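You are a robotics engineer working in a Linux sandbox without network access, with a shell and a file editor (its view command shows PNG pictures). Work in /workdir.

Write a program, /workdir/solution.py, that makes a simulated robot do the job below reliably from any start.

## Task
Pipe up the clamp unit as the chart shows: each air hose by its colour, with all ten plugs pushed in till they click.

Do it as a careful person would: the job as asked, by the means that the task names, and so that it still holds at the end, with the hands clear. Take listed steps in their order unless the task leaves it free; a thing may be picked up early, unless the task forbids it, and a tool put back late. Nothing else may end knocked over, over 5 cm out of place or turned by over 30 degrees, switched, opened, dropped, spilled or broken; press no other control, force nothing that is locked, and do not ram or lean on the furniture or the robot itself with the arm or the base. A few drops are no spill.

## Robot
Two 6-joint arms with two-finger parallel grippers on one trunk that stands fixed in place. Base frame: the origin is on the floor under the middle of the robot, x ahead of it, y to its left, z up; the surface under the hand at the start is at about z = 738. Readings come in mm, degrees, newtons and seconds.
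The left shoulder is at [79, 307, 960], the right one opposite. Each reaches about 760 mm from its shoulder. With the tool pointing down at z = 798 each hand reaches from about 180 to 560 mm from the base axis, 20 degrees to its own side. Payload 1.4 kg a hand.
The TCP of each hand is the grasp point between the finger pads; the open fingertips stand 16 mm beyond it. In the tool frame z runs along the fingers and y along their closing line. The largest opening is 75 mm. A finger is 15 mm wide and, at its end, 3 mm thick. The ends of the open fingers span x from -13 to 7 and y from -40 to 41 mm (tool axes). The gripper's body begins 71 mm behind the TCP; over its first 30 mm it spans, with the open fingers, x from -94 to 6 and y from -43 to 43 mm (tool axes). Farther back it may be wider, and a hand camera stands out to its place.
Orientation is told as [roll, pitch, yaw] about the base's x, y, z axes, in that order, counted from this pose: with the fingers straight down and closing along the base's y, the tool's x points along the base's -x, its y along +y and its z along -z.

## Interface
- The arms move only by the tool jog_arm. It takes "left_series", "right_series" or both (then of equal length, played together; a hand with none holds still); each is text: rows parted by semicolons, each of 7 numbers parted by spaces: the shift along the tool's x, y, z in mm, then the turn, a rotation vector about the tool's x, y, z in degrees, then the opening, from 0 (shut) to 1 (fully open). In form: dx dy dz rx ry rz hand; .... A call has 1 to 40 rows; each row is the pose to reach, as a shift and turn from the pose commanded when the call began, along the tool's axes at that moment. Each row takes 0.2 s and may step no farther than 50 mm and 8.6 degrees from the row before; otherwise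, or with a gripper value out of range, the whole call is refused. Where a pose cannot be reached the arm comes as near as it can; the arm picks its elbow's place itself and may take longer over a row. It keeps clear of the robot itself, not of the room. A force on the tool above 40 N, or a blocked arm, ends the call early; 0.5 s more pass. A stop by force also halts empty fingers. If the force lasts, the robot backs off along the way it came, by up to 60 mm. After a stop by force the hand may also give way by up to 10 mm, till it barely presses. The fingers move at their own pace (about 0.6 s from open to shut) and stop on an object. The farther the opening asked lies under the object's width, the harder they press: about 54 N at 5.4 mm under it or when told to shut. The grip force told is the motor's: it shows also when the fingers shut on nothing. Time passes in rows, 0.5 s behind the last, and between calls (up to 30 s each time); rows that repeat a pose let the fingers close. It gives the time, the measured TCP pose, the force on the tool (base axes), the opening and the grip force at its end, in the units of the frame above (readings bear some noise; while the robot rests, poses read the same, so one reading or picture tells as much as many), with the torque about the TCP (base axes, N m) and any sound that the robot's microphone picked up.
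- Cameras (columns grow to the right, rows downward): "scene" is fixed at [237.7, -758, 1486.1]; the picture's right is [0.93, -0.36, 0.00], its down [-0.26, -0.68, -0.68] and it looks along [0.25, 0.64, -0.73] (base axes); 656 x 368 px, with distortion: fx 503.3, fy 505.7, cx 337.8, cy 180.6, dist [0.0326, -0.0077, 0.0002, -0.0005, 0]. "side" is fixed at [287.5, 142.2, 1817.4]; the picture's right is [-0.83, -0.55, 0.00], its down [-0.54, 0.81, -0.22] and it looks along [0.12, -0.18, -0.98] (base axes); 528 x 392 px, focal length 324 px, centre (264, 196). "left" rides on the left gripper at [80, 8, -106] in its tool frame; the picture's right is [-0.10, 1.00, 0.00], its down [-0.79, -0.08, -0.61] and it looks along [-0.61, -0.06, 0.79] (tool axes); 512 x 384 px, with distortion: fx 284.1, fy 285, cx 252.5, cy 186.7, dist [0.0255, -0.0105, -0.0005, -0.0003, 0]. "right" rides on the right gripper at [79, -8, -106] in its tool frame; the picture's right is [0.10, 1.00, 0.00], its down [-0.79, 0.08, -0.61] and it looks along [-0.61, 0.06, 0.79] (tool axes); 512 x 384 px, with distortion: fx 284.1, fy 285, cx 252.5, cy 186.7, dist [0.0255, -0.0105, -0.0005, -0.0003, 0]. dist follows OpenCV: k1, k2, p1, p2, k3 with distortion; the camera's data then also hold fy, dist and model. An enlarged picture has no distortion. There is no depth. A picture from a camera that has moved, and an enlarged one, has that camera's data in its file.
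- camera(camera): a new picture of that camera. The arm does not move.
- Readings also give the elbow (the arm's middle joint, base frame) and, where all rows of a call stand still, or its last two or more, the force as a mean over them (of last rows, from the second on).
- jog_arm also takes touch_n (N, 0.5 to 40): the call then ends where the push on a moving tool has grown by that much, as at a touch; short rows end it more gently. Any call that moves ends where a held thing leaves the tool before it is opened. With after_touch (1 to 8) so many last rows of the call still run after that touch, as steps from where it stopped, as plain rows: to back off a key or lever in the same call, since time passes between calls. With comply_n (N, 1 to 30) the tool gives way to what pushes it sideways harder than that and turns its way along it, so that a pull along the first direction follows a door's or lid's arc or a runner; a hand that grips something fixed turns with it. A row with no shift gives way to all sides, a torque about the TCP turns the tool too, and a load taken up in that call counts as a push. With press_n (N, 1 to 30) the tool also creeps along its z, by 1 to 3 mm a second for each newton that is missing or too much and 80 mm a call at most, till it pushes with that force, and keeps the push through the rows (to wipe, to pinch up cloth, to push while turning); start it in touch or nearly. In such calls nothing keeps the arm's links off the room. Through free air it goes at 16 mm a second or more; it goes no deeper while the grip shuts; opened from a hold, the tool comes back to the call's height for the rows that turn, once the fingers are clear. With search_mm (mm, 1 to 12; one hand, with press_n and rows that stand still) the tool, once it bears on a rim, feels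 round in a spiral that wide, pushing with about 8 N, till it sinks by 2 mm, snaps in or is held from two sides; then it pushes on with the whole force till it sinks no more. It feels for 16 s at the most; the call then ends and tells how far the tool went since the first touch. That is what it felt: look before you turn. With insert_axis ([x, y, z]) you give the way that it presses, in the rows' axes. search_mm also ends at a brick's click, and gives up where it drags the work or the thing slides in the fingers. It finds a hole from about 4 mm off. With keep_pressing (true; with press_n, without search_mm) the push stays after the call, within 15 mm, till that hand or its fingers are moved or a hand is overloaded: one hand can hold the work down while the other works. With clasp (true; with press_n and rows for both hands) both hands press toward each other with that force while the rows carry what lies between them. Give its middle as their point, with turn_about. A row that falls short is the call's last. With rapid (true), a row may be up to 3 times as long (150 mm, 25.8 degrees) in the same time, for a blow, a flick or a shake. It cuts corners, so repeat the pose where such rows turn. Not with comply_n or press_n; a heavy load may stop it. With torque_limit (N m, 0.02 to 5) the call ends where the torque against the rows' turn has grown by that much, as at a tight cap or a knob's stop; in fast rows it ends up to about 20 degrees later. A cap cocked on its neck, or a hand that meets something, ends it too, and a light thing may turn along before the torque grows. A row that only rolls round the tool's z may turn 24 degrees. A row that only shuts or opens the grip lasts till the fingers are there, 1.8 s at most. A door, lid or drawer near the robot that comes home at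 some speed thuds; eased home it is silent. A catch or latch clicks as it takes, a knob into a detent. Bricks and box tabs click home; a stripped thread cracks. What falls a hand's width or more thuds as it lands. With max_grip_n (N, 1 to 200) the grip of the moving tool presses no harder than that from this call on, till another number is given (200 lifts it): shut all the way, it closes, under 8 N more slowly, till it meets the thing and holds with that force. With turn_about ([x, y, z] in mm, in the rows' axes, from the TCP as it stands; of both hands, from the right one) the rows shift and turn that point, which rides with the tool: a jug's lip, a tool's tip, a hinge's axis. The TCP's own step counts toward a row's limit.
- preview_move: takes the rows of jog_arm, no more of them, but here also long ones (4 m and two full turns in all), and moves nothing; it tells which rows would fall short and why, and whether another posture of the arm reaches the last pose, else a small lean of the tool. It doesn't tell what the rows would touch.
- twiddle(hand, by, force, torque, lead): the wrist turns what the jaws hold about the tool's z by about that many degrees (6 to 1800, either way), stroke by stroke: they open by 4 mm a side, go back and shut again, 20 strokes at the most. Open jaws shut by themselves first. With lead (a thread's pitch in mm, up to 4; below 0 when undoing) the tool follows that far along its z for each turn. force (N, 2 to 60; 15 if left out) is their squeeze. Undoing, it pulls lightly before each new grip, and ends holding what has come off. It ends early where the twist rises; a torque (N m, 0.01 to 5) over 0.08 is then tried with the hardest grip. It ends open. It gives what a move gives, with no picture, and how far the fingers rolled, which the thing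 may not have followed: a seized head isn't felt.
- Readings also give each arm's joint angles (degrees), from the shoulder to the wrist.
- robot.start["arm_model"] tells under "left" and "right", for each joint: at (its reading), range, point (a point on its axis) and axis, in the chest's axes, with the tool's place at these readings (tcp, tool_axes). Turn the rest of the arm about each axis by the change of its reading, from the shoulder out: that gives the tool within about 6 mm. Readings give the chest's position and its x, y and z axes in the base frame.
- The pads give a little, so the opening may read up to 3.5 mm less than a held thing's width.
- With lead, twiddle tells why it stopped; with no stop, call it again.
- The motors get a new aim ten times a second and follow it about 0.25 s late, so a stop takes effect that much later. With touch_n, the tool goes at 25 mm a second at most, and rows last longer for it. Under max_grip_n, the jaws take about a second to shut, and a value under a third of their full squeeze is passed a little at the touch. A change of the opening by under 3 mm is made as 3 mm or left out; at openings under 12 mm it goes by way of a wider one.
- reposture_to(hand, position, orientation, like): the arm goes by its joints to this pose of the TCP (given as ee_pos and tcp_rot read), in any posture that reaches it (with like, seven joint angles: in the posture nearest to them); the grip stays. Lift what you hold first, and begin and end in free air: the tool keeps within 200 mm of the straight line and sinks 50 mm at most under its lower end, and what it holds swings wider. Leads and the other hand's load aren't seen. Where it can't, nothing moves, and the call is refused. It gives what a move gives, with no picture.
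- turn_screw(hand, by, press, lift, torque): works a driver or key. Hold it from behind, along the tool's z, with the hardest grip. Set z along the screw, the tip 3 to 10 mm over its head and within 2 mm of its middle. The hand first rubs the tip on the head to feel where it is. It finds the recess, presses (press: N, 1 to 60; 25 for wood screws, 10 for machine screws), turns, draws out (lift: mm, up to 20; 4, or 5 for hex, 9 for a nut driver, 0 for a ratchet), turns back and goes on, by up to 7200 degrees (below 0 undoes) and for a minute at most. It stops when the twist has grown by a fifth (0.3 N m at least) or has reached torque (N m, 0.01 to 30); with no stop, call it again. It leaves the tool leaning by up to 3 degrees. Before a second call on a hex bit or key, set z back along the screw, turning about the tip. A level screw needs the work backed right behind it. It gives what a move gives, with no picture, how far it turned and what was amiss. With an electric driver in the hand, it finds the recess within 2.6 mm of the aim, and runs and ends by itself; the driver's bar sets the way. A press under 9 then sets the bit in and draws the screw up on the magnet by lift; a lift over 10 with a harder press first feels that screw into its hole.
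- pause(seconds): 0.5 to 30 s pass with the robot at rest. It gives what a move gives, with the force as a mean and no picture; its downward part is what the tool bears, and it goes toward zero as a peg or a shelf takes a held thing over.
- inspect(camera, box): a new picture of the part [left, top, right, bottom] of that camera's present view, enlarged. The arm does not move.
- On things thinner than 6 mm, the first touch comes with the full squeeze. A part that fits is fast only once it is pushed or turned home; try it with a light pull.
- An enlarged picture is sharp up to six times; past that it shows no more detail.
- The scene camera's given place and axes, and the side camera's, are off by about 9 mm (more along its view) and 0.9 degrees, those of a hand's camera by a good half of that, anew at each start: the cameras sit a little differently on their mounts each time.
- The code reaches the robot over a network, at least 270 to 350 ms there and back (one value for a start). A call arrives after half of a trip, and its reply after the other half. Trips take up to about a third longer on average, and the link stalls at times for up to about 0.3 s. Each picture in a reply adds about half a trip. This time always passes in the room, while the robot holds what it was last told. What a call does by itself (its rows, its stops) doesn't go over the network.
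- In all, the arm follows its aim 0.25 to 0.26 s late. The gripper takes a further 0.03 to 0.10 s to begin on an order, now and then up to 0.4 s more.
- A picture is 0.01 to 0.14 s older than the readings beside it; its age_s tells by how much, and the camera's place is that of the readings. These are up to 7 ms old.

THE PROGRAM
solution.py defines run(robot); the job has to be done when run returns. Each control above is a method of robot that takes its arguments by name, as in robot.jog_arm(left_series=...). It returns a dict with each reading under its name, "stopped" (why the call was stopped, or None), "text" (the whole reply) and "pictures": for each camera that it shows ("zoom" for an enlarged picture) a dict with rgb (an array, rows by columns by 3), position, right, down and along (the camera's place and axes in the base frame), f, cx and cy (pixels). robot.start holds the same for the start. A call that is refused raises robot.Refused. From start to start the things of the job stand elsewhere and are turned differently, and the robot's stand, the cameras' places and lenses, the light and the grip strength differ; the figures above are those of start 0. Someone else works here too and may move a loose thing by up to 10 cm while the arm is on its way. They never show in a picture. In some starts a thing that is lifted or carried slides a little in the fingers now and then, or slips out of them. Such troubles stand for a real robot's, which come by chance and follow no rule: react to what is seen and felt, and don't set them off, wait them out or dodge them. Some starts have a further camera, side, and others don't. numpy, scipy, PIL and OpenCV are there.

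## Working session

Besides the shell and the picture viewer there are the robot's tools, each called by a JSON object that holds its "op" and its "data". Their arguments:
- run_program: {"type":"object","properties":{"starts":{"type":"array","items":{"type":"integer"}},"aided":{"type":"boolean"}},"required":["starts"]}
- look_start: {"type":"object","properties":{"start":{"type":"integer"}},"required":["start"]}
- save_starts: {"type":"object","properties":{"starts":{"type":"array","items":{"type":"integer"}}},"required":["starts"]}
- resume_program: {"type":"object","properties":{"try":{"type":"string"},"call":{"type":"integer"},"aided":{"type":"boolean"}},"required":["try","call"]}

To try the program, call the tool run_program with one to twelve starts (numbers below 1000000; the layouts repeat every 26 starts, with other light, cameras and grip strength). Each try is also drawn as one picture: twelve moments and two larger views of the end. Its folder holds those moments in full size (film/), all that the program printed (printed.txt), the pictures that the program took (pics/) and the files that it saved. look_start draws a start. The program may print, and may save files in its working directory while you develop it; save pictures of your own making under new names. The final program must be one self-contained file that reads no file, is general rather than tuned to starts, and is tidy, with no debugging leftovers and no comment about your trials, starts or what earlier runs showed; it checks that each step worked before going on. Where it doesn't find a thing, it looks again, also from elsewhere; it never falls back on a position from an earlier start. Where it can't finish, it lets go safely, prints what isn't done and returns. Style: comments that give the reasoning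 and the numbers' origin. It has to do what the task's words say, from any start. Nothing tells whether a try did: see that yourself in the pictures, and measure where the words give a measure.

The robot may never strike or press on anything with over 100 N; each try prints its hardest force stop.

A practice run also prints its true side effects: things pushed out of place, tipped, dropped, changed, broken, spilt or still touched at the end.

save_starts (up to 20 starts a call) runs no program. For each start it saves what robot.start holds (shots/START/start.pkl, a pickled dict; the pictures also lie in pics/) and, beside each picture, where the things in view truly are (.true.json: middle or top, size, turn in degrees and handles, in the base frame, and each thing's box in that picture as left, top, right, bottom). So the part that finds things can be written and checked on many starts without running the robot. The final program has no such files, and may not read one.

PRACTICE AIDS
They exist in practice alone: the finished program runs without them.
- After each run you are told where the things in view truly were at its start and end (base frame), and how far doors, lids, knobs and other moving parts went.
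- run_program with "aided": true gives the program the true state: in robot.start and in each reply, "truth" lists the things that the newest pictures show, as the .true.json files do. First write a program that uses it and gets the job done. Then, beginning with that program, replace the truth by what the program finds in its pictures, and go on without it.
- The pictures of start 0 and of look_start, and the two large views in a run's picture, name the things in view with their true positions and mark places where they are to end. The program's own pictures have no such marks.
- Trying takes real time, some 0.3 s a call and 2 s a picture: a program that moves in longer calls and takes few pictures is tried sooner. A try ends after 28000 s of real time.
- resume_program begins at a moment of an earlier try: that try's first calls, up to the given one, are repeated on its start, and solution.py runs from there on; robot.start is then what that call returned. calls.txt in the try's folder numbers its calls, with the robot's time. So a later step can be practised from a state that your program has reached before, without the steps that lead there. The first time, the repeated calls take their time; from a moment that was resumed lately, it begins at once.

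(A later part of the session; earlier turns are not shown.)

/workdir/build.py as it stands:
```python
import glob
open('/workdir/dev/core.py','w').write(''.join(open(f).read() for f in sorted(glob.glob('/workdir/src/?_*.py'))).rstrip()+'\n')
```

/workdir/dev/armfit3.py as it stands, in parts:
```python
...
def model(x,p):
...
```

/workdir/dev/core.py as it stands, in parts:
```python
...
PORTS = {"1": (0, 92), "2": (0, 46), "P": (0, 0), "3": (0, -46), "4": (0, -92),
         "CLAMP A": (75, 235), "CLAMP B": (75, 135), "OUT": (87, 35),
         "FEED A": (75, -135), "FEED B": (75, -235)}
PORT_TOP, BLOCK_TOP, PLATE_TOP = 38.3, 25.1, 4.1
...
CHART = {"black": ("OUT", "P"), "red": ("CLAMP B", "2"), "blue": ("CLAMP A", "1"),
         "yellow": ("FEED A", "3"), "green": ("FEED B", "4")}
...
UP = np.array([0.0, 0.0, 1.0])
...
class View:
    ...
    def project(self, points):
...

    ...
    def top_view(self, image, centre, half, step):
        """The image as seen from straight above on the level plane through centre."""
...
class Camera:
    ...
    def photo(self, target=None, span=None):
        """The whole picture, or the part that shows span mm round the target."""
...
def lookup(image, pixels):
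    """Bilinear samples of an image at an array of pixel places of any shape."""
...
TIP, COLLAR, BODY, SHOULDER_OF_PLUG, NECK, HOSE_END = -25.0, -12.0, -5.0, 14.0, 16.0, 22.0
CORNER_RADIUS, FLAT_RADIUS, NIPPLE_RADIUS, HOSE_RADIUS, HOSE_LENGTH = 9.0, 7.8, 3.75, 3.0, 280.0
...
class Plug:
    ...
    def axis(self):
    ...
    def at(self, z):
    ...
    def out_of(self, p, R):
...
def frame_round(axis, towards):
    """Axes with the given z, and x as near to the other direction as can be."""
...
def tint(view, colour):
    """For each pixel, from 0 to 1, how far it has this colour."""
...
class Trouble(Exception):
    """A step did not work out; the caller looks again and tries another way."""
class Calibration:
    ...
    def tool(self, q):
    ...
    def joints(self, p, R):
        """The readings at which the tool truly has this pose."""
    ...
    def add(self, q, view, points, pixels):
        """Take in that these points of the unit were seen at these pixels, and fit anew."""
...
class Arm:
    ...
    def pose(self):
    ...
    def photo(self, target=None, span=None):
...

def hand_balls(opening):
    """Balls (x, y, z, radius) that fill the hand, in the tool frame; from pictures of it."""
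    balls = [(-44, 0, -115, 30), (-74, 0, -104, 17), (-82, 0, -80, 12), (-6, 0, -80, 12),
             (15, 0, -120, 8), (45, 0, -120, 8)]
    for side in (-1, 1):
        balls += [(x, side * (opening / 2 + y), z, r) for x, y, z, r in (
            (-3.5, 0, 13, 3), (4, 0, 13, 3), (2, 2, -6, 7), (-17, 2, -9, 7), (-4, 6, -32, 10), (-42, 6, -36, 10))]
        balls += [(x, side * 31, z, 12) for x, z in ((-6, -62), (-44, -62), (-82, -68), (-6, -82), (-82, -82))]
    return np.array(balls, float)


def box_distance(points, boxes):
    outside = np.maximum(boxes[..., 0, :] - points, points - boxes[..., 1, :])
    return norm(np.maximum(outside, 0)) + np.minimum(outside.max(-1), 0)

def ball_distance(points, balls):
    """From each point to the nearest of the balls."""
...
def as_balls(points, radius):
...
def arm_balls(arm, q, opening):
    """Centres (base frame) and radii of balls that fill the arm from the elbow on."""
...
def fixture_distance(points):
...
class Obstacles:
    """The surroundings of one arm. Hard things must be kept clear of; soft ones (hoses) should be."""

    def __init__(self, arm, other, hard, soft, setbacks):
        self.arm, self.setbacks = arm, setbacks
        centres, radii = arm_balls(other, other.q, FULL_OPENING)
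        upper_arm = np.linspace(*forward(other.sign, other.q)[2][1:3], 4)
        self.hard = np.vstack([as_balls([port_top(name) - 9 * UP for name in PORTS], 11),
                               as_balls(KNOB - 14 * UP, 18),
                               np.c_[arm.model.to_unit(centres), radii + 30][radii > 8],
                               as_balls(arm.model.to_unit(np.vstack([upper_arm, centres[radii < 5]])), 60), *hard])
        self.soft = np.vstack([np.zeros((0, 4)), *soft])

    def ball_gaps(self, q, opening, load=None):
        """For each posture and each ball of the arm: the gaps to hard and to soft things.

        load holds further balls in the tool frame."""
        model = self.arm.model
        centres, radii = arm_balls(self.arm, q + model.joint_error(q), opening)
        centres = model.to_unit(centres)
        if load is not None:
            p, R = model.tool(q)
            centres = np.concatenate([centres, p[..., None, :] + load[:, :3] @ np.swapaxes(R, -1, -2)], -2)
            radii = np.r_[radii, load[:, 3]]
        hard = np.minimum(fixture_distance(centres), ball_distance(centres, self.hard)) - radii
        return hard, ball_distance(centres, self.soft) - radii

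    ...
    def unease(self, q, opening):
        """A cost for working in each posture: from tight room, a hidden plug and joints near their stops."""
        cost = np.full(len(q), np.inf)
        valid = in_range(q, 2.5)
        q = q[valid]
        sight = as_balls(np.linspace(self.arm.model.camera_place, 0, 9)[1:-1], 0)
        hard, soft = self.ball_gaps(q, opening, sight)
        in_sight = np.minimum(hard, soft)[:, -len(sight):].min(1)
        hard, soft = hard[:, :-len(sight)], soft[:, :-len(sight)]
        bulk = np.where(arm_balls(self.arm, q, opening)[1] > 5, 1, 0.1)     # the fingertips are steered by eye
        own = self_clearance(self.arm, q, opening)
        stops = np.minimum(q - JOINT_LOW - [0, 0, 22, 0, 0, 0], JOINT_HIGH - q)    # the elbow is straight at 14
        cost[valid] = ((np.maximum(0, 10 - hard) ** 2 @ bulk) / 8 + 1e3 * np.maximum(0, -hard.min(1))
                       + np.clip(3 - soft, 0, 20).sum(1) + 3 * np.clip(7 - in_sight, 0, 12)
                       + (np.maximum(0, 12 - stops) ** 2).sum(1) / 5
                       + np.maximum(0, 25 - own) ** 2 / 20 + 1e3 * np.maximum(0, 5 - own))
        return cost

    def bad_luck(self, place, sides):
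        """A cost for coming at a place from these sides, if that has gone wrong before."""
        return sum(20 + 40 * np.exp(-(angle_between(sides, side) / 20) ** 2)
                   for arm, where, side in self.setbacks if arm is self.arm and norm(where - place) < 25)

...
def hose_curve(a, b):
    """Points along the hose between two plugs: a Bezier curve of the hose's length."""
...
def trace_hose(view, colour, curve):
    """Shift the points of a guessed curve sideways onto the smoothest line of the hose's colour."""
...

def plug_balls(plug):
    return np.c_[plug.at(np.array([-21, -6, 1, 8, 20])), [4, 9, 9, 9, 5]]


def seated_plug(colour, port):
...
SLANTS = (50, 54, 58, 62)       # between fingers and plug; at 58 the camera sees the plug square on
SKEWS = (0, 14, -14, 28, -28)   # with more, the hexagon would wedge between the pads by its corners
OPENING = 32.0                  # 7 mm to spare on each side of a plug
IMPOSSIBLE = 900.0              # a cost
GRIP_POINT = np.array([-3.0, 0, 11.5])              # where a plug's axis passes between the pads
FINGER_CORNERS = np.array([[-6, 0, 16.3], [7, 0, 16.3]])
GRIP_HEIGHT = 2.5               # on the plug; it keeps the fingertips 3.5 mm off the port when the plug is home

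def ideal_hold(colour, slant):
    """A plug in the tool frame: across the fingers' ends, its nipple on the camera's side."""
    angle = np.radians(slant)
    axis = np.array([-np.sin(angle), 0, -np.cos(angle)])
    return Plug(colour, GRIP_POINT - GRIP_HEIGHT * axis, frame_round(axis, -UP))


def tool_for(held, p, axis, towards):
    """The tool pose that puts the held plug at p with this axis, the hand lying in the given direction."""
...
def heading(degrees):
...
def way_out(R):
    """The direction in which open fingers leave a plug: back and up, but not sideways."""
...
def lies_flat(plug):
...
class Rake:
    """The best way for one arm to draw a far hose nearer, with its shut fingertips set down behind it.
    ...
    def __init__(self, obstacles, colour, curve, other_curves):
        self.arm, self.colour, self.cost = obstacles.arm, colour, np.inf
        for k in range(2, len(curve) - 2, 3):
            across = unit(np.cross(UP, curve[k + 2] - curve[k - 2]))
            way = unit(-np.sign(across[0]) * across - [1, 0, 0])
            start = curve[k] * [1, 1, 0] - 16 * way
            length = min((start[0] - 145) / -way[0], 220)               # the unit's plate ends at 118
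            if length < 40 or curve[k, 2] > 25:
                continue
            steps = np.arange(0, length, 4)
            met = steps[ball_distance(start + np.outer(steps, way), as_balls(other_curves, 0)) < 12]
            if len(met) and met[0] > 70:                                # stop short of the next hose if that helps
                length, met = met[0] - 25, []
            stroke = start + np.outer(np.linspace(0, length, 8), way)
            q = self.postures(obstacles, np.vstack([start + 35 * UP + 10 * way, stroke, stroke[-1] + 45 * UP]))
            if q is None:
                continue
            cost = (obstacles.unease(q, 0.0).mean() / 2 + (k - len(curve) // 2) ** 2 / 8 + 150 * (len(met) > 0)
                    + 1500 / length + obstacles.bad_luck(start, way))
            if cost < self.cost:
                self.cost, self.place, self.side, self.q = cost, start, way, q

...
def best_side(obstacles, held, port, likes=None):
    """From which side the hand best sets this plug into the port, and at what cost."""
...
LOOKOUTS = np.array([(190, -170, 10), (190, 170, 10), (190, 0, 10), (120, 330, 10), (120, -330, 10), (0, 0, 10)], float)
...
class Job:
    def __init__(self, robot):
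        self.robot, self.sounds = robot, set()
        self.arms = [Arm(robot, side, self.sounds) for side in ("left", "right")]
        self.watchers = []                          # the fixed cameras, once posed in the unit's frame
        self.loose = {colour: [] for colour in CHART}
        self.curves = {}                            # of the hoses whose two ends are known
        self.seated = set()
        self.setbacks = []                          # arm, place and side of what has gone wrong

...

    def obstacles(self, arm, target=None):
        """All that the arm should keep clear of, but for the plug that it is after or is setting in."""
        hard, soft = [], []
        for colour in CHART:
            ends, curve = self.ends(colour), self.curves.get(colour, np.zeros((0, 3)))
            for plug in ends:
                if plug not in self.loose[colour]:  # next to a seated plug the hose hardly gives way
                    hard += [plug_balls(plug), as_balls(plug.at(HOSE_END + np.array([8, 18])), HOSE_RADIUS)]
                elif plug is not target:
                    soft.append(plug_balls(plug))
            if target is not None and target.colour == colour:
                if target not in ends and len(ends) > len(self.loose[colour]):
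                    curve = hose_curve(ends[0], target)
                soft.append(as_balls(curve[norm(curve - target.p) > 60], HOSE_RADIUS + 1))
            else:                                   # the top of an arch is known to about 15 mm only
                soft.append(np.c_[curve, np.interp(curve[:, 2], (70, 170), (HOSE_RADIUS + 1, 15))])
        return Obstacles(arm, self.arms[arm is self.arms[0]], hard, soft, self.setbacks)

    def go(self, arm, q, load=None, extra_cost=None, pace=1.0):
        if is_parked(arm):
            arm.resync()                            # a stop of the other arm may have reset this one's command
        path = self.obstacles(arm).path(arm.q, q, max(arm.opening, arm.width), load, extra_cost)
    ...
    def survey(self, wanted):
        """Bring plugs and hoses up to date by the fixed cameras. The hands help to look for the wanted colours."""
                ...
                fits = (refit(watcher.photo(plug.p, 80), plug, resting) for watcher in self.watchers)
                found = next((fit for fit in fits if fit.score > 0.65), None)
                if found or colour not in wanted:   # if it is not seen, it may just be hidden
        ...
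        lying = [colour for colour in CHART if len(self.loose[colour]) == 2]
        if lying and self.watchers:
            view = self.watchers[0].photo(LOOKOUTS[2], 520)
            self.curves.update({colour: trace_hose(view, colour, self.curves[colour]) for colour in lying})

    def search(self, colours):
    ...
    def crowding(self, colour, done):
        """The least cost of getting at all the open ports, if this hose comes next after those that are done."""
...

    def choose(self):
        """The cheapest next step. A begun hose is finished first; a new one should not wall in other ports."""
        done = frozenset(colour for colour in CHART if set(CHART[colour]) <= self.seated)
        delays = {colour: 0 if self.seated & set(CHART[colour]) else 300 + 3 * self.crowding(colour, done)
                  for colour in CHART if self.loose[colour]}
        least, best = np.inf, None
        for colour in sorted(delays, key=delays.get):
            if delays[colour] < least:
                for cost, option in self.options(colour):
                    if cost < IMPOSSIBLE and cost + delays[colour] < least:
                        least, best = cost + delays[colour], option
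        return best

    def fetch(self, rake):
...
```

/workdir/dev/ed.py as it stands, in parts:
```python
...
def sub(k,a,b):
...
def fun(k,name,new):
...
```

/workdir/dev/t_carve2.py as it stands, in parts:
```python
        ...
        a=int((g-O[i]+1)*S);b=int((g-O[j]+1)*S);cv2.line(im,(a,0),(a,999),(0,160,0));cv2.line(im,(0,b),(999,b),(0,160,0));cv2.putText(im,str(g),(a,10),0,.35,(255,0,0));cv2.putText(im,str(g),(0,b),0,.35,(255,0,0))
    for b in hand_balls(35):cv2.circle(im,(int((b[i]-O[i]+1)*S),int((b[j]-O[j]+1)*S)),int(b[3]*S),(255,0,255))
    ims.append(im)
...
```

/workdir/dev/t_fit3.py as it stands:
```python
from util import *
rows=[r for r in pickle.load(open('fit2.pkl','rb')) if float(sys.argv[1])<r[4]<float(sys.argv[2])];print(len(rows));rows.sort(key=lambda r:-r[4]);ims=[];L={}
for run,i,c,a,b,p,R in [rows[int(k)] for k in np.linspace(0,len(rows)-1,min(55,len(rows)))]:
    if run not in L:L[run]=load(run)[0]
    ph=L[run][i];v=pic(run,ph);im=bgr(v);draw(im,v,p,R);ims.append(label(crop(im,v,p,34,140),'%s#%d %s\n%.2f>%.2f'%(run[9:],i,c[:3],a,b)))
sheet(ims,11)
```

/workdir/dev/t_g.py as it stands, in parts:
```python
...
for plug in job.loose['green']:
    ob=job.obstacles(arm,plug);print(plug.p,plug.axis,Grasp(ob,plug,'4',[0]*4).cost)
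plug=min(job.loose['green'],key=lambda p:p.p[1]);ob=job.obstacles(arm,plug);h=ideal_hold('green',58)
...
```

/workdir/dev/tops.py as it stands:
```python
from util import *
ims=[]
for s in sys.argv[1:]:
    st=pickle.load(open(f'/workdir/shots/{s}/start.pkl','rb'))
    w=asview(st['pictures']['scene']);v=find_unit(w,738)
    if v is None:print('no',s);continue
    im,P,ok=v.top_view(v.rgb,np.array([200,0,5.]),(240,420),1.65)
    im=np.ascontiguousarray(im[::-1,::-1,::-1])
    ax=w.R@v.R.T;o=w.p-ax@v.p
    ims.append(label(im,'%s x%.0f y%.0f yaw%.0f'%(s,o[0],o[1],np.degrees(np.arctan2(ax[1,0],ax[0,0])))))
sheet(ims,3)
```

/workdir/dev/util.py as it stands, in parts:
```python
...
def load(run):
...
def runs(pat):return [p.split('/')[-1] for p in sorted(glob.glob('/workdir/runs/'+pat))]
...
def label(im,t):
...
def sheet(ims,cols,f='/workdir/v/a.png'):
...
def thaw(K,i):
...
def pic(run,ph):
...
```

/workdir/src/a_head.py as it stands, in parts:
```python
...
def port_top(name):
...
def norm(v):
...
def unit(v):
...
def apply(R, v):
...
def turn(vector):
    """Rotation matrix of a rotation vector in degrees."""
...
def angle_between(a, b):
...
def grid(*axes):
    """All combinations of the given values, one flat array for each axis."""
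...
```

View /workdir/v/a.png

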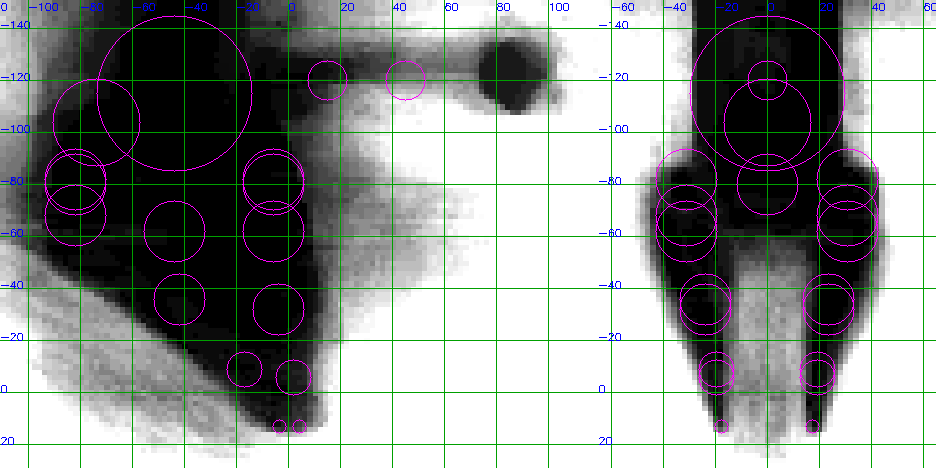

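```bash
cd /workdir/dev; cat > t_corner.py <<'E'
from util import *
out={}
for run in runs('030_*'):
    PH,K=load(run);T=[(int(l.split()[0]),l) for l in open('/workdir/runs/%s/trace.txt'%run) if '##' in l]
    for p,nx in zip(PH,PH[1:]):
        if p['tag'].startswith('look_closely<take') and not nx['tag'].startswith('look_closely<take'):
            tp,R=p['tool'];w=p['width']/2
            H=lambda x,y,z:min(fixture_distance((tp+R@[x,s*(w+y),z])[None])[0] for s in(-1,1))
            t=[l for n,l in T if p['call']<=n<=p['call']+3];k='stall' if t and 'round' in t[0] else 'empty' if t and 'hold' in t[0] else 'ok' if not t else 'other'
            out.setdefault(k,[]).append('%.0f/%.0f'%(H(-92,22,-54),H(-6,3,16.3)))
for k in out:print(k,*sorted(out[k],key=lambda s:float(s.split('/')[0])))
E
python3 t_corner.py; cat fit2.log
```

```text
ok 6/3 6/0 7/1 7/3 7/2 8/2 9/1 9/2 9/3 9/2 11/3 11/2 11/1 12/3 12/9 12/1 12/2 12/2 13/3 13/1 13/3 13/3 14/2 14/3 14/3 15/2 16/8 18/2 18/3 18/2 19/3 20/4 20/9 20/3 21/4 21/3 22/3 24/4 26/3 26/6 33/1 42/8 44/4 44/10 46/1 47/7 51/7 51/8 52/7 53/9 53/2 54/5 57/10 58/9 58/10 58/11 59/11 59/10 61/10 62/11 62/13 62/6 64/11 65/11 67/9 68/10 68/12 68/13 69/12 73/7 74/14 90/22 121/12
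stall 6/11 9/6 10/4 10/-0 10/5 11/4 11/2 13/3 13/6 13/14 14/7 15/5 28/1 44/-0 46/6 53/8 58/8 61/2 64/6 65/2 72/6 73/5 74/6 75/5 76/6 81/9 82/7 92/34
other 14/8 41/13 48/4
empty 4/3 4/4 7/3 9/4 12/2 13/1
```

```bash
cd /workdir/dev; cat > t_corner.py <<'E'
from util import *
E=np.array([(7,3,16.3),(-6,3,16.3),(-30,9,-2),(-50,15,-20),(-70,20,-35),(-93,24,-51)]);E=np.vstack([np.linspace(a,b,5)[:-1] for a,b in zip(E,E[1:])]+[E[-1:]])
ok=[]
for run in runs('030_*'):
    PH,K=load(run);T=[(int(l.split()[0]),l) for l in open('/workdir/runs/%s/trace.txt'%run) if '##' in l]
    for p,nx in zip(PH,PH[1:]):
        if p['tag'].startswith('look_closely<take') and not nx['tag'].startswith('look_closely<take'):
            tp,R=p['tool'];w=p['width']/2;L=np.vstack([(E*[1,f,1]+[0,w,0])*[1,s,1] for s in(1,-1) for f in(0,1)]);P=tp+L@R.T
            po=np.array([port_top(n) for n in PORTS]);d=np.minimum(fixture_distance(P),np.maximum(norm((P[:,None]-po)[...,:2])-10,P[:,2:]-PORT_TOP).min(1));k=d.argmin()
            t=[l for n,l in T if p['call']<=n<=p['call']+3];f=max(p['fits'],key=lambda f:f[5])
            job=thaw(K,[i for i,j in enumerate(K['jobs']) if j['n']<p['call']][-1]);soft=np.vstack([plug_balls(x) for c in CHART if c!=f[6] for x in job.loose[c]]+[as_balls(job.curves[c],3) for c in job.curves if c!=f[6]]);ds=ball_distance(P,soft)
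            if t and ('round' in t[0] or 'hold' in t[0]):print(run[9:],p['call'],t[0].split()[7],'hard %.0f'%d[k],L[k].round(),'soft %.0f'%ds.min(),L[ds.argmin()].round(),'roll %.0f tilt %.0f'%(np.degrees(R[2,1]),angle_between(f[4][:,2],UP)),'pz %.0f'%f[3][2],'miss',(f[3]+2.5*f[4][:,2]-tp-R@GRIP_POINT).round())
            elif not t:ok.append(round(d.min()))
print(sorted(ok))
E
python3 t_corner.py; cat fit2.log
```

```text
102 154 get hard -2 [ 7. 25. 16.] soft 5 [ 0. 22. 16.] roll -25 tilt 75 pz 9 miss [ 2.  7. -7.]
102 467 get hard -0 [ 7. 25. 16.] soft 1 [ 4. 25. 16.] roll -24 tilt 77 pz 11 miss [-12.  18.  -4.]
102 511 get hard -2 [ 7. 25. 16.] soft -0 [  4. -22.  16.] roll -24 tilt 63 pz 12 miss [ 4.  3. -5.]
102 549 get hard -1 [ 7. 25. 16.] soft -1 [  7. -22.  16.] roll -26 tilt 66 pz 12 miss [ 0.  4. -6.]
102 592 get hard -2 [ 7. 25. 16.] soft 3 [  7. -25.  16.] roll -25 tilt 64 pz 12 miss [-1.  6. -5.]
102 630 get hard -2 [ 7. 25. 16.] soft -1 [  7. -22.  16.] roll -27 tilt 64 pz 12 miss [ 2.  2. -6.]
102 668 get hard -2 [ 7. 25. 16.] soft 2 [  7. -22.  16.] roll -29 tilt 64 pz 12 miss [-7. -0. -6.]
102 706 get hard -2 [ 7. 25. 16.] soft -2 [  7. -22.  16.] roll -22 tilt 83 pz 8 miss [ 1.  4. -5.]
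102 749 get hard -1 [ 7. 25. 16.] soft 0 [-24.  29.   3.] roll -27 tilt 57 pz 16 miss [-8.  4. -3.]
102 814 get hard -2 [ 7. 25. 16.] soft -1 [-30.  31.  -2.] roll -29 tilt 60 pz 13 miss [-7.  1. -5.]
12 396 get hard 4 [ -6. -25.  16.] soft 0 [-40. -22. -11.] roll 9 tilt 90 pz 8 miss [ 3. -3. -5.]
12 431 get hard 4 [ -6. -25.  16.] soft 1 [-35. -32.  -6.] roll 10 tilt 90 pz 8 miss [ 1.  2. -6.]
12 511 get hard 3 [-6. 22. 16.] soft -3 [-65.  19. -31.] roll -16 tilt 90 pz 8 miss [-1.  6. -6.]
14 575 get hard 27 [ 7. 24. 16.] soft 19 [ 7. 24. 16.] roll -27 tilt 59 pz 14 miss [  0.  13. -36.]
14 638 get hard 4 [ 7. 24. 16.] soft 13 [-18.  27.   7.] roll -28 tilt 90 pz 7 miss [  4.  17. -16.]
14 857 get hard 1 [  7. -19.  16.] soft 14 [-30. -25.  -2.] roll 41 tilt 52 pz 20 miss [-30. -34.  -1.]
14 892 get hard 1 [ 7. 25. 16.] soft 0 [-12.  22.  12.] roll -21 tilt 73 pz 11 miss [ 6. -3. -8.]
17 140 hold hard 3 [-6. 25. 16.] soft -1 [-40.  22. -11.] roll -14 tilt 90 pz 9 miss [ 2.  0. -5.]
20 86 get hard 0 [-82.  41. -43.] soft 16 [  4. -22.  16.] roll -11 tilt 90 pz 7 miss [  1.  -7. -10.]
20 145 hold hard 4 [ -6. -25.  16.] soft 10 [-65.  22. -31.] roll 17 tilt 88 pz 9 miss [-2. -1. -8.]
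20 188 get hard -4 [-82.  41. -43.] soft 20 [ -3. -22.  16.] roll -11 tilt 90 pz 7 miss [  4.   1. -14.]
20 559 hold hard -0 [-87.  45. -47.] soft -3 [-12.  22.  12.] roll -7 tilt 86 pz 9 miss [ 3. -2. -3.]
20 633 hold hard -5 [-45.  35. -16.] soft 9 [-40. -22. -11.] roll 4 tilt 90 pz 8 miss [-1.  0. -2.]
20 669 get hard -6 [-40.  33. -11.] soft 4 [-30.  21.  -2.] roll 3 tilt 90 pz 7 miss [-3.  5. -3.]
20 723 hold hard 1 [ -6. -22.  16.] soft -2 [-87. -42. -47.] roll 24 tilt 90 pz 7 miss [ 3. -0. -9.]
20 764 hold hard 1 [-93. -43. -51.] soft -6 [-76. -19. -39.] roll 21 tilt 88 pz 8 miss [-1. -1. -9.]
20 804 get hard 6 [ -6. -22.  16.] soft -2 [-30. -28.  -2.] roll 12 tilt 90 pz 8 miss [-2. -3. -8.]
24 241 get hard 5 [  7. -19.  16.] soft 2 [-18. -22.   7.] roll 40 tilt 80 pz 10 miss [ -9. -31. -12.]
24 321 get hard 1 [-6. 22. 16.] soft 9 [ 7. 19. 16.] roll -30 tilt 85 pz 8 miss [-2. 18. -8.]
24 386 get hard -0 [-6. 22. 16.] soft 14 [  7. -19.  16.] roll -39 tilt 86 pz 9 miss [-11.  23.  -9.]
24 684 get hard 9 [-45.  29. -16.] soft -2 [-24.  16.   3.] roll 3 tilt 110 pz 21 miss [  4. -12.  -0.]
24 843 get hard 5 [-6. 22. 16.] soft -7 [-60.  36. -28.] roll -10 tilt 95 pz 9 miss [-5.  3. -5.]
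7 712 get hard -3 [-40.  22. -11.] soft 7 [-87.  45. -47.] roll 17 tilt 93 pz 10 miss [-4. 10. -9.]
7 793 get hard 5 [-93. -43. -51.] soft 9 [ 7. 22. 16.] roll 29 tilt 85 pz 10 miss [ -7.   4. -14.]
[-5, -2, -2, -1, 0, 0, 0, 0, 1, 1, 1, 1, 1, 1, 1, 2, 2, 2, 2, 2, 2, 2, 2, 2, 2, 2, 2, 2, 2, 2, 3, 3, 3, 3, 3, 3, 3, 3, 3, 3, 3, 3, 3, 3, 3, 4, 4, 4, 4, 4, 4, 4, 4, 5, 5, 5, 5, 5, 5, 6, 6, 6, 7, 7, 7, 8, 8, 8, 8, 10, 10, 10, 12]
```

```bash
cd /workdir/dev
cat > t_land.py <<'E'
from util import *
for run in runs(sys.argv[1]):
    PH,K=load(run);seen=set();o=[]
    for j in K['jobs']:
        for c,(b,f) in CHART.items():
            if f in j['seated'] and b not in j['seated'] and c not in seen and j['loose'][c]:
                seen.add(c);p=j['loose'][c][0];d=p.p-port_top(f);want=np.interp(PORTS[b][1],(-235,-135,135,235),(-50,-40,40,50));az=np.degrees(np.arctan2(d[1],d[0]))
                o.append('%s r%.0f d%+.0f h%+.0f t%.0f z%.0f'%(c[:3],norm(d[:2]),az-want,np.degrees(np.arctan2(-p.axis[1],-p.axis[0]))-az,angle_between(p.axis,UP),p.p[2]))
    print(run[9:],' | '.join(o))
E
python3 t_land.py '030_*'; while pgrep -f t_fit2 >/dev/null; do sleep 5; done; cat fit2.log; python3 t_fit3.py .45 .66
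```

```text
0 bla r211 d+30 h-0 t39 z21 | red r221 d-20 h+5 t42 z21 | blu r229 d-11 h+2 t44 z20 | yel r215 d+14 h-9 t43 z20 | gre r225 d+26 h+5 t41 z21
102 red r238 d-10 h-4 t59 z16 | gre r228 d+6 h-2 t42 z20 | yel r222 d+8 h+164 t143 z18 | blu r250 d-45 h-11 t64 z14
119 yel r216 d+13 h-94 t97 z12 | red r226 d-12 h+2 t42 z21 | blu r228 d-16 h-0 t42 z22 | gre r228 d-2 h-1 t42 z21
12 yel r213 d+34 h+1 t43 z22 | gre r228 d+3 h-0 t43 z20 | blu r186 d-82 h+24 t23 z24
14 yel r237 d+17 h+6 t57 z17 | gre r232 d+9 h-3 t46 z20 | blu r242 d-104 h+5 t58 z16 | red r233 d-60 h-1 t49 z19
17 bla r114 d-31 h+96 t44 z20 | red r234 d+2 h+7 t48 z19 | blu r244 d+9 h+3 t57 z16
2 
20 gre r228 d+19 h-3 t44 z21 | yel r226 d+7 h+7 t56 z16
24 red r230 d-16 h+1 t60 z15 | blu r102 d-59 h-113 t87 z12
3 red r214 d-13 h+1 t37 z21 | bla r220 d+22 h-3 t41 z21 | blu r221 d-23 h-10 t39 z21 | yel r215 d+26 h-8 t44 z20 | gre r220 d+23 h+1 t41 z21
7 blu r230 d-99 h+21 t83 z19 | yel r203 d+1 h-23 t65 z16
8 
568
178
```

View /workdir/v/a.png

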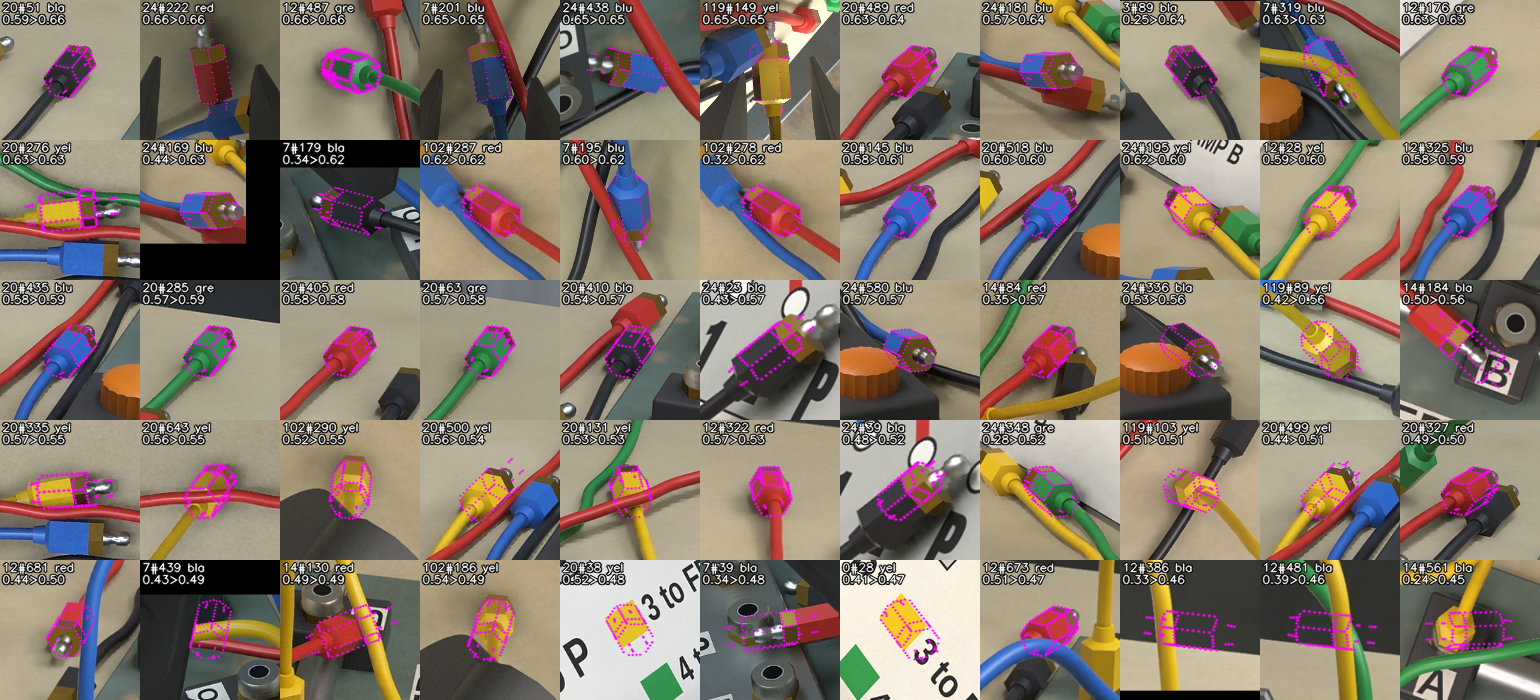

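```bash
cd /workdir/dev; cp -r ../src ../v/src030; python3 - <<'E'
from ed import *
fun('f','hand_balls','''
def hand_balls(opening):
    """Balls (x, y, z, radius) that fill the hand, in the tool frame; carved from pictures of it.

    A finger is a triangular plate, whose long back edge runs beside the hose of a held plug."""
    balls = [(-44, 0, -115, 30), (-74, 0, -104, 17), (-82, 0, -80, 12), (-6, 0, -80, 12),
             (15, 0, -123, 8), (45, 0, -123, 8)]
    for side in (-1, 1):
        balls += [(x, side * (opening / 2 + r - 1.5), z, r) for x, z, r in (
            (-3, -30, 10), (2, -5, 6.5), (4, 13, 3), (-3.5, 13, 3), (-12.5, 6, 3.5), (-22, -2.5, 5),
            (-32, -13, 6.5), (-43, -24.5, 8), (-56, -36.5, 10), (-71, -49, 11.5), (-83, -60, 13))]
        balls += [(x, side * 31, z, 12) for x, z in ((-6, -62), (-44, -62), (-6, -82), (-82, -80))]
    return np.array(balls, float)
''')
sub('f',"bulk = np.where(arm_balls(self.arm, q, opening)[1] > 5, 1, 0.1)     # the fingertips are steered by eye",
 "bulk = np.interp(arm_balls(self.arm, q[:1], opening)[1], (5, 12), (0.1, 1))     # the fingertips are steered by eye")
sub('f',"+ np.clip(3 - soft, 0, 20).sum(1) + 3 * np.clip(7 - in_sight, 0, 12)","+ np.clip(3 - soft, 0, 20).sum(1) + 15 * np.clip(-soft.min(1), 0, 12) + 3 * np.clip(7 - in_sight, 0, 12)")
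sub('f','''    def bad_luck(self''','''    def nearly(self, p, R):
        """An easy posture in free air that comes near this pose."""
        noise = np.random.default_rng(0).normal(size=(600, 6)) * np.linspace(0, 1.5, 600)[:, None]
        q = self.arm.model.joints(p + 30 * noise[:, :3], turn(10 * noise[:, 3:]) @ R)
        cost = self.unease(q, OPENING) + 5 * norm(noise) ** 2
        if cost.min() > IMPOSSIBLE:
            raise Trouble("no room for the %s arm to lift the hose" % self.arm.side)
        return q[cost.argmin()]

    def bad_luck(self''')
sub('f','''def plug_balls(plug):''','''def lies_under(view, colour, hose, other):
    """Whether a hose loses its colour where the other crosses it. Each is given by its two plugs and its curve."""
    def middle_line(a, b, curve, start):
        corners = np.vstack([a.at(np.linspace(start, HOSE_END, 6)), curve, b.at(np.linspace(HOSE_END, start, 6))])
        return view.project(np.linspace(corners[:-1], corners[1:], 8).reshape(-1, 3))

    line, across = middle_line(*hose, BODY + 3), middle_line(*other, TIP)
    crossing = line[norm(line[:, None] - across).min(1) < 2 * view.f / norm(hose[0].p - view.p)]
    return len(crossing) > 0 and np.percentile(lookup(tint(view, colour), crossing), 30) < 0.5


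def plug_balls(plug):''')

sub('g','''

def ideal_hold(colour, slant):''','''PINCH_HEIGHT = HOSE_END + 13    # a hose is pinched where its plug still holds it off the table
SPAN = 332.0                    # from plug to plug of a lying hose
LANDING = 220.0                 # from a port to where the free end of its hose comes down


def ideal_hold(colour, slant, height=GRIP_HEIGHT):''')
sub('g',"GRIP_POINT - GRIP_HEIGHT * axis","GRIP_POINT - height * axis")
fun('g','Grasp','''
def grip_height(hold):
    return (GRIP_POINT - hold.p) @ hold.axis


class Reach:
    """The open hand set round each of many plugs, or round one from many sides, for this hold.

    Coming askew adds to the arm's reach: the fingers then turn the plug as they shut."""

    def __init__(self, obstacles, hold, places, axes, sides, skew):
        radius = CORNER_RADIUS if grip_height(hold) < NECK else HOSE_RADIUS
        self.opening = OPENING + 2 * (radius - CORNER_RADIUS) + 0.4 * abs(skew)
        R = tool_for(hold, places, apply(turn(skew * sides), axes), sides)[1]
        spots = places + grip_height(hold) * axes
        p = spots - R @ GRIP_POINT
        # A hand that leans sideways meets the table with its lower finger. That finger then
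        # comes up to 4 mm nearer to the plug; beyond this the hand has to stop short.
        corners = np.vstack([FINGER_CORNERS + [0, side * (self.opening / 2 + 2.5), 0] for side in (-1, 1)])
        sunk, lean = np.maximum(0, 0.7 - p[:, 2] - (R[:, 2] @ corners.T).min(1)), R[:, 2, 1]
        aside = np.clip(sunk * lean / (lean ** 2 + 0.01), -4, 4)
        self.short = (sunk - aside * lean) / np.maximum(sides[:, 2], 0.1)
        p += aside[:, None] * R[..., 1] + self.short[:, None] * sides
        p[self.short > 3.5] = np.nan
        self.spots, self.grounded = apply(np.swapaxes(R, 1, 2), spots - p), sunk > 0
        self.q, self.above = (obstacles.arm.model.joints(p + back * way_out(R), R) for back in (0, 40))
        self.cost = obstacles.unease(self.q, self.opening) + (skew / 6) ** 2 + aside ** 2 / 2 + 10 * self.short ** 2
        good = self.cost < IMPOSSIBLE
        between = np.array([(x, y, z) for x, z in ((4, 14), (-5, 14), (-16, 6), (-30, -6))
                            for y in np.linspace(-0.5, 0.5, 8) * self.opening])
        caught = ball_distance(p[good, None] + between @ np.swapaxes(R[good], 1, 2), obstacles.strangers)
        self.cost[good] += 0.5 * obstacles.unease(self.above[good], self.opening) + 30 * np.clip(2 - caught.min(1), 0, 6)
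        self.cost[~good] = np.inf


class Grasp:
    """The best way for one arm to take a loose plug, in one of the given holds, each with its own cost."""

    def __init__(self, obstacles, plug, holds, port=None, near=None):
        self.arm, self.plug, self.holds, self.port, self.cost = obstacles.arm, plug, holds, port, np.inf
        self.colour, self.place = plug.colour, np.r_[plug.p[:2], FLAT_RADIUS] if lies_flat(plug) else plug.p
        axis = unit(plug.axis * [1, 1, 0]) if lies_flat(plug) else plug.axis
        roll = np.arange(0, 360, 5.0)
        sides = heading(roll) @ frame_round(axis, plug.R[:, 0]).T
        side_costs = (obstacles.bad_luck(self.place, sides) + 10 * (1 - sides[:, 2])
                      + 3 * np.sin(np.radians(6 * roll)) ** 2)          # the pads meet flats or corners squarely
        for skew, (hold, hold_cost) in itertools.product(SKEWS, holds):
            if side_costs.min() + hold_cost + (skew / 6) ** 2 > min(self.cost, IMPOSSIBLE):
                continue
            reach = Reach(obstacles, hold, self.place, axis, sides, skew)
            cost = reach.cost + side_costs + hold_cost
            if near is not None:
                cost += 0.3 * np.nan_to_num(abs(reach.q - near).max(1))
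            k = cost.argmin()
            if cost[k] < self.cost:
                self.cost, self.side, self.hold, self.opening = cost[k], sides[k], hold, reach.opening
                self.q, self.above, self.spot, self.grounded = reach.q[k], reach.above[k], reach.spots[k], reach.grounded[k]


def lanes(obstacles, anchor):
    """Places and axes for a plug whose hose is laid down afresh, with a cost for lying near other hoses.

    anchor is the port in which the hose's other end sits, or None."""
    if anchor:
        outward = heading(np.arange(-55, 56, 5.0))
        places = port_top(anchor) * [1, 1, 0] + LANDING * outward + 24 * UP
        axes, length = unit(UP - outward), 30
    else:
        x, y, angle, end = grid(range(140, 320, 12), range(-310, 430, 24), range(-30, 31, 10), (-90, 90))
        places, axes, length = np.c_[x, y, np.full(len(x), FLAT_RADIUS)], heading(angle + end), SPAN
        far = places + SPAN * axes                  # between the unit and the chart, and 40 mm from the table's edge
        keep = (abs(far[:, 0] - 228) < 92) & (abs(far[:, 1] - 55) < 366)
        places, axes = places[keep], axes[keep]
    line = places[:, None] + np.arange(TIP, length - TIP, 15)[:, None] * axes[:, None]
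    return places, axes, (np.clip(22 - ball_distance(line, obstacles.strangers), 0, 22) ** 2).sum(1) / 40


def ease_of_taking(obstacles, holds, places, axes, costs):
    """Adds to each lane's cost that of taking the plug from there. Lanes that cannot be among the best are left out."""
    hold, hold_cost = min(holds[2:], key=lambda each: each[1])
    totals = np.full(len(costs), np.inf)
    for skew, roll in itertools.product(SKEWS, (0, 10, -10)):
        rows = np.flatnonzero(costs + hold_cost + (skew / 6) ** 2 < np.minimum(totals, min(totals.min() + 40, IMPOSSIBLE)))
        if len(rows):
            sides = apply(turn(roll * axes[rows]), frame_round(axes[rows], UP)[..., 0])
            reach = Reach(obstacles, hold, places[rows], axes[rows], sides, skew)
            # The plug will lie some 10 mm off, so the elbow should keep some reach in store.
            stretch = np.maximum(0, 55 - np.nan_to_num(reach.q[:, 2])) ** 2 / 20
            totals[rows] = np.minimum(totals[rows], costs[rows] + hold_cost + reach.cost + stretch)
    return totals


class Shift:
    """The best way for one arm to pinch a hose behind this plug, and to lay it down in one of the lanes."""

    def __init__(self, obstacles, plug, places, axes, costs):
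        pinches = [(ideal_hold(plug.colour, slant, PINCH_HEIGHT), abs(slant - 90) / 3) for slant in (90, 105, 75, 120)]
        self.grasp = Grasp(obstacles, plug, pinches)
        self.arm, self.colour, self.cost = obstacles.arm, plug.colour, np.inf
        if self.grasp.cost > IMPOSSIBLE:
            return
        for roll in (0, 15, -15, 30, -30, 40, -40):
            sides = apply(turn(roll * axes), frame_round(axes, UP)[..., 0])
            q = self.arm.model.joints(*tool_for(self.grasp.hold, places + (4 + abs(roll) / 8) * UP, axes, sides))
            cost = self.grasp.cost + costs + obstacles.unease(q, OPENING) / 2 + abs(roll) / 5
            if cost.min() < self.cost:
                self.cost, self.q = cost.min(), q[cost.argmin()]
''')
sub('f',"def __init__(self, arm, other, hard, soft, setbacks):","def __init__(self, arm, other, hard, own, strangers, setbacks):")
sub('f',"        self.soft = np.vstack([np.zeros((0, 4)), *soft])","        self.strangers = np.vstack([np.zeros((0, 4)), *strangers])      # the hoses other than the one in hand\n        self.soft = np.vstack([self.strangers, *own])")
sub('g','''(start[0] - 145) / -way[0], 220)               # the unit's plate ends at 118''','''(start[0] - 165) / -way[0], 220)               # nearer, the ports would be in the hand's way''')

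fun('h','obstacles','''
    def obstacles(self, arm, target=None):
        """All that the arm should keep clear of, but for the plug that it is after or is setting in."""
        hard, own, strangers = [], [], []
        for colour in CHART:
            ends, curve = self.ends(colour), self.curves.get(colour, np.zeros((0, 3)))
            soft = own if target is not None and target.colour == colour else strangers
            for plug in ends:
                if plug not in self.loose[colour]:  # next to a seated plug the hose hardly gives way
                    hard += [plug_balls(plug), as_balls(plug.at(HOSE_END + np.array([8, 18])), HOSE_RADIUS)]
                elif plug is not target:
                    soft.append(plug_balls(plug))
            if not self.anchor(colour):             # a lying hose sags between its plugs, or can be pressed down
                soft.append(as_balls(np.c_[curve[:, :2], np.maximum(curve[:, 2] - 5, HOSE_RADIUS)], HOSE_RADIUS))
            elif soft is own:
                curve = curve if target in ends else hose_curve(ends[0], target)
                soft.append(as_balls(curve[norm(curve - target.p) > 60], HOSE_RADIUS))
            else:                                   # the top of an arch is known to about 15 mm only
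                soft.append(np.c_[curve, np.interp(curve[:, 2], (70, 170), (HOSE_RADIUS + 1, 15))])
        return Obstacles(arm, self.arms[arm is self.arms[0]], hard, own, strangers, self.setbacks)
''')
sub('h','''    def obstacles(self, arm''','''    def anchor(self, colour):
        """A port in which this hose already sits, or None."""
        return next((port for port in CHART[colour] if port in self.seated), None)

    def obstacles(self, arm''')
sub('h','''        self.seated = set()
''','''        self.burdens = {}                           # for each lying hose, those that lie on it
        self.seated = set()
        self.shifted = []                           # the hoses that were moved since a plug last went in
''')
sub('h','''        if lying and self.watchers:
            view = self.watchers[0].photo(LOOKOUTS[2], 520)
            self.curves.update({colour: trace_hose(view, colour, self.curves[colour]) for colour in lying})
''','''        self.burdens = {colour: [] for colour in CHART}
        if lying and self.watchers:
            view = self.watchers[0].photo(LOOKOUTS[2], 520)
            self.curves.update({colour: trace_hose(view, colour, self.curves[colour]) for colour in lying})
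            for lower, upper in itertools.permutations(lying, 2):
                if lies_under(view, lower, *((*self.loose[each], self.curves[each]) for each in (lower, upper))):
                    self.burdens[lower].append(upper)
''')
sub('h',"if fit.score > 0.65), None)","if fit.score > 0.55), None)")
fun('h','options','''
    def holds(self, arm, colour, port):
        """The ways to hold a plug, each with the cost of setting it into this port."""
        obstacles = self.obstacles(arm, seated_plug(colour, port))
        # A hose that begins at the manifold leaves its free end within reach.
        cost = 100 * (port == CHART[colour][0] and not self.anchor(colour))
        return [(ideal_hold(colour, slant), cost + best_side(obstacles, ideal_hold(colour, slant), port)[1] + abs(slant - 56) / 2)
                for slant in SLANTS]

    def grasps(self, colour):
        for arm, port in itertools.product(self.workers, sorted(set(CHART[colour]) - self.seated)):
            holds = self.holds(arm, colour, port)
            yield from (Grasp(self.obstacles(arm, plug), plug, holds, port) for plug in self.loose[colour])

    def shifts(self, colour, aside=False):
        """Ways to lay the hose where a plug is easy to take, or else just aside."""
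        plug, anchor = self.loose[colour][0], self.anchor(colour)
        port = next(port for port in CHART[colour][::-1] if port != anchor)
        places, axes, crowded = lanes(self.obstacles(self.workers[0], plug), anchor)
        costs = np.min([ease_of_taking(self.obstacles(arm, plug).without_own(), self.holds(arm, colour, port), places, axes, crowded)
                        for arm in self.workers], 0)
        if aside:
            costs = np.minimum(costs, crowded + places[:, 0] / 4) + 2 * crowded
        best = np.argsort(costs)[:200]
        places, axes, costs = places[best], axes[best], costs[best]
        if not anchor:                              # the end that is not held comes to lie less exactly
            places, axes, costs = np.r_[places, places + SPAN * axes], np.r_[axes, -axes], np.r_[costs, costs + 30]
        for arm, plug in itertools.product(self.workers, self.loose[colour]):
            yield Shift(self.obstacles(arm, plug), plug, places, axes, costs)

    def rakes(self, colour):
        if len(self.loose[colour]) == 2:
            others = [self.curves[each] for each in CHART if each != colour and len(self.loose[each]) == 2]
            yield from (Rake(self.obstacles(arm), colour, self.curves[colour], others) for arm in self.workers)

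    def options(self, colour):
        """Kinds of step that get on with this hose: for each a cost, and the steps, which are planned only if need be."""
        def shifting(each):
            return 60 + 120 * len(self.burdens[each]) + 60 * self.shifted.count(each)

        yield 250 * len(self.burdens[colour]), self.grasps(colour)
        yield shifting(colour), self.shifts(colour)
        yield shifting(colour) + 90, self.rakes(colour)
        for upper in self.burdens[colour]:
            yield shifting(upper) + 20, self.shifts(upper, aside=True)
''')
fun('h','choose','''
    def choose(self):
        """The cheapest next step. A begun hose is finished first; a new one should not wall in other ports."""
        done = frozenset(colour for colour in CHART if set(CHART[colour]) <= self.seated)
        kinds = [(cost + (0 if self.anchor(colour) else 500 + 3 * self.crowding(colour, done)), steps)
                 for colour in CHART if self.loose[colour] for cost, steps in self.options(colour)]
        least, best = np.inf, None
        for cost, steps in sorted(kinds, key=lambda kind: kind[0]):
            for step in steps if cost < least else ():
                if step.cost < IMPOSSIBLE and cost + step.cost < least:
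                    least, best = cost + step.cost, step
        return best
''')
sub('f','''    def ball_gaps(self''','''    def without_own(self):
        """The same, once the hose in hand has been lifted away."""
        then = copy.copy(self)
        then.soft = self.strangers
        return then

    def ball_gaps(self''')
sub('g',"obstacles.unease(q, OPENING) / 2 + abs(roll) / 5","obstacles.without_own().unease(q, OPENING) / 2 + abs(roll) / 5")
E
cd ..; python3 build.py; cd dev; cat > t_plan.py <<'E'
from util import *
# t_plan.py RUN start:call ...   what would be chosen now
ims=[];S=2.2
for a in sys.argv[2:]:
    s,n=a.split(':');run='%s_start%s'%(sys.argv[1],s);PH,K=load(run);i=next(i for i,j in enumerate(K['jobs']) if j['n']>=int(n));job=thaw(K,i);job.shifted=[]
    v=pic(run,[p for p in PH if p['tag'].startswith('survey') and p['call']<=job.n][-1]);ly=[c for c in CHART if len(job.loose[c])==2]
    job.burdens={c:[u for u in ly if u!=c and c in ly and lies_under(v,c,*((*job.loose[e],job.curves[e]) for e in(c,u)))] for c in CHART}
    im=np.ascontiguousarray(v.top_view(v.rgb,np.array([170,0,5.]),(215,420),S)[0][::-1,::-1,::-1]);U=lambda P:np.round(np.c_[(420-P[:,1])/S,(385-P[:,0])/S]).astype(np.int32)
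    done=frozenset(c for c in CHART if set(CHART[c])<=job.seated);t=time.time();cr={c[:3]:round(job.crowding(c,done)) for c in CHART if c not in done};t1=time.time();o=job.choose()
    print(a,cr,'%.1f+%.1fs'%(t1-t,time.time()-t1),end=' ')
    if o:
        g=getattr(o,'grasp',o);print(type(o).__name__,o.colour,o.arm.side,'%.0f/%.0f'%(o.cost,g.cost),g.q.reshape(-1,6)[0].round())
        cv2.circle(im,tuple(U(g.place[None])[0].tolist()),7,(255,0,255))
        if isinstance(o,Shift):cv2.polylines(im,[U(g.hold.out_of(*o.arm.model.tool(o.q)).at(np.array([0,SPAN])))],False,(255,0,255))
        if isinstance(o,Rake):cv2.polylines(im,[U(o.arm.model.tool(o.q)[0])],False,(255,255,0))
    else:print(None)
    ims.append(label(im,a+' '+' '.join('%s/%s'%(u[:3],c[:3]) for c in CHART for u in job.burdens[c])))
sheet(ims,4)
E
python3 t_plan.py 030 0:0 3:0 7:0 12:0 14:0 17:0 20:0 24:0 102:0 119:0 17:410 17:485
```

```text
0:0 {'bla': 2, 'red': 4, 'blu': 66, 'yel': 2, 'gre': 61} 3.9+1.1s Grasp black right 7/7 [  9.  72.  52.  60. 118. -79.]
3:0 {'bla': 35, 'red': 35, 'blu': 85, 'yel': 35, 'gre': 68} 4.1+2.2s Grasp red right 5/5 [  8.  74.  49.  70. 119. -71.]
7:0 {'bla': 230, 'red': 230, 'blu': 74, 'yel': 230, 'gre': 278} 3.9+1.4s Shift blue left 7/2 [ 33.  49.  87.  44.  91. -55.]
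12:0 {'bla': 0, 'red': 34, 'blu': 118, 'yel': 0, 'gre': 62} 3.8+3.5s Shift black left 45/16 [ 21.  69.  49.  42.  97. -70.]
14:0 {'bla': 0, 'red': 11, 'blu': 91, 'yel': 0, 'gre': 55} 3.7+0.7s Grasp black left 31/31 [ 16.  61.  64.  61. 102. -53.]
17:0 {'bla': 3, 'red': 11, 'blu': 68, 'yel': 3, 'gre': 229} 3.8+4.0s Shift black right 62/5 [  6.  75.  35.  61.  93. -72.]
20:0 {'bla': 0, 'red': 17, 'blu': 98, 'yel': 0, 'gre': 60} 4.0+2.8s Shift black right 47/5 [ 17.  75.  36.  59.  93. -72.]
24:0 {'bla': 0, 'red': 12, 'blu': 75, 'yel': 0, 'gre': 57} 4.4+2.8s Shift yellow left 42/25 [ 16.  79.  32.  45.  96. -74.]
102:0 {'bla': 494, 'red': 205, 'blu': 217, 'yel': 451, 'gre': 205} 2.0+0.2s Grasp green right 15/15 [-41.  64.  67.  51. 124. -82.]
119:0 {'bla': 246, 'red': 246, 'blu': 334, 'yel': 246, 'gre': 279} 3.1+1.5s Grasp red left 7/7 [-20.  69.  55.  69. 116. -53.]
17:410 {'yel': 0, 'gre': 304} 0.2+1.6s Rake yellow right 423/423 [16. 77. 45.  5. 87. 90.]
17:485 {'yel': 0, 'gre': 304} 0.2+2.6s Shift green right 55/10 [ 11.  64.  58.  45.  96. -64.]
```

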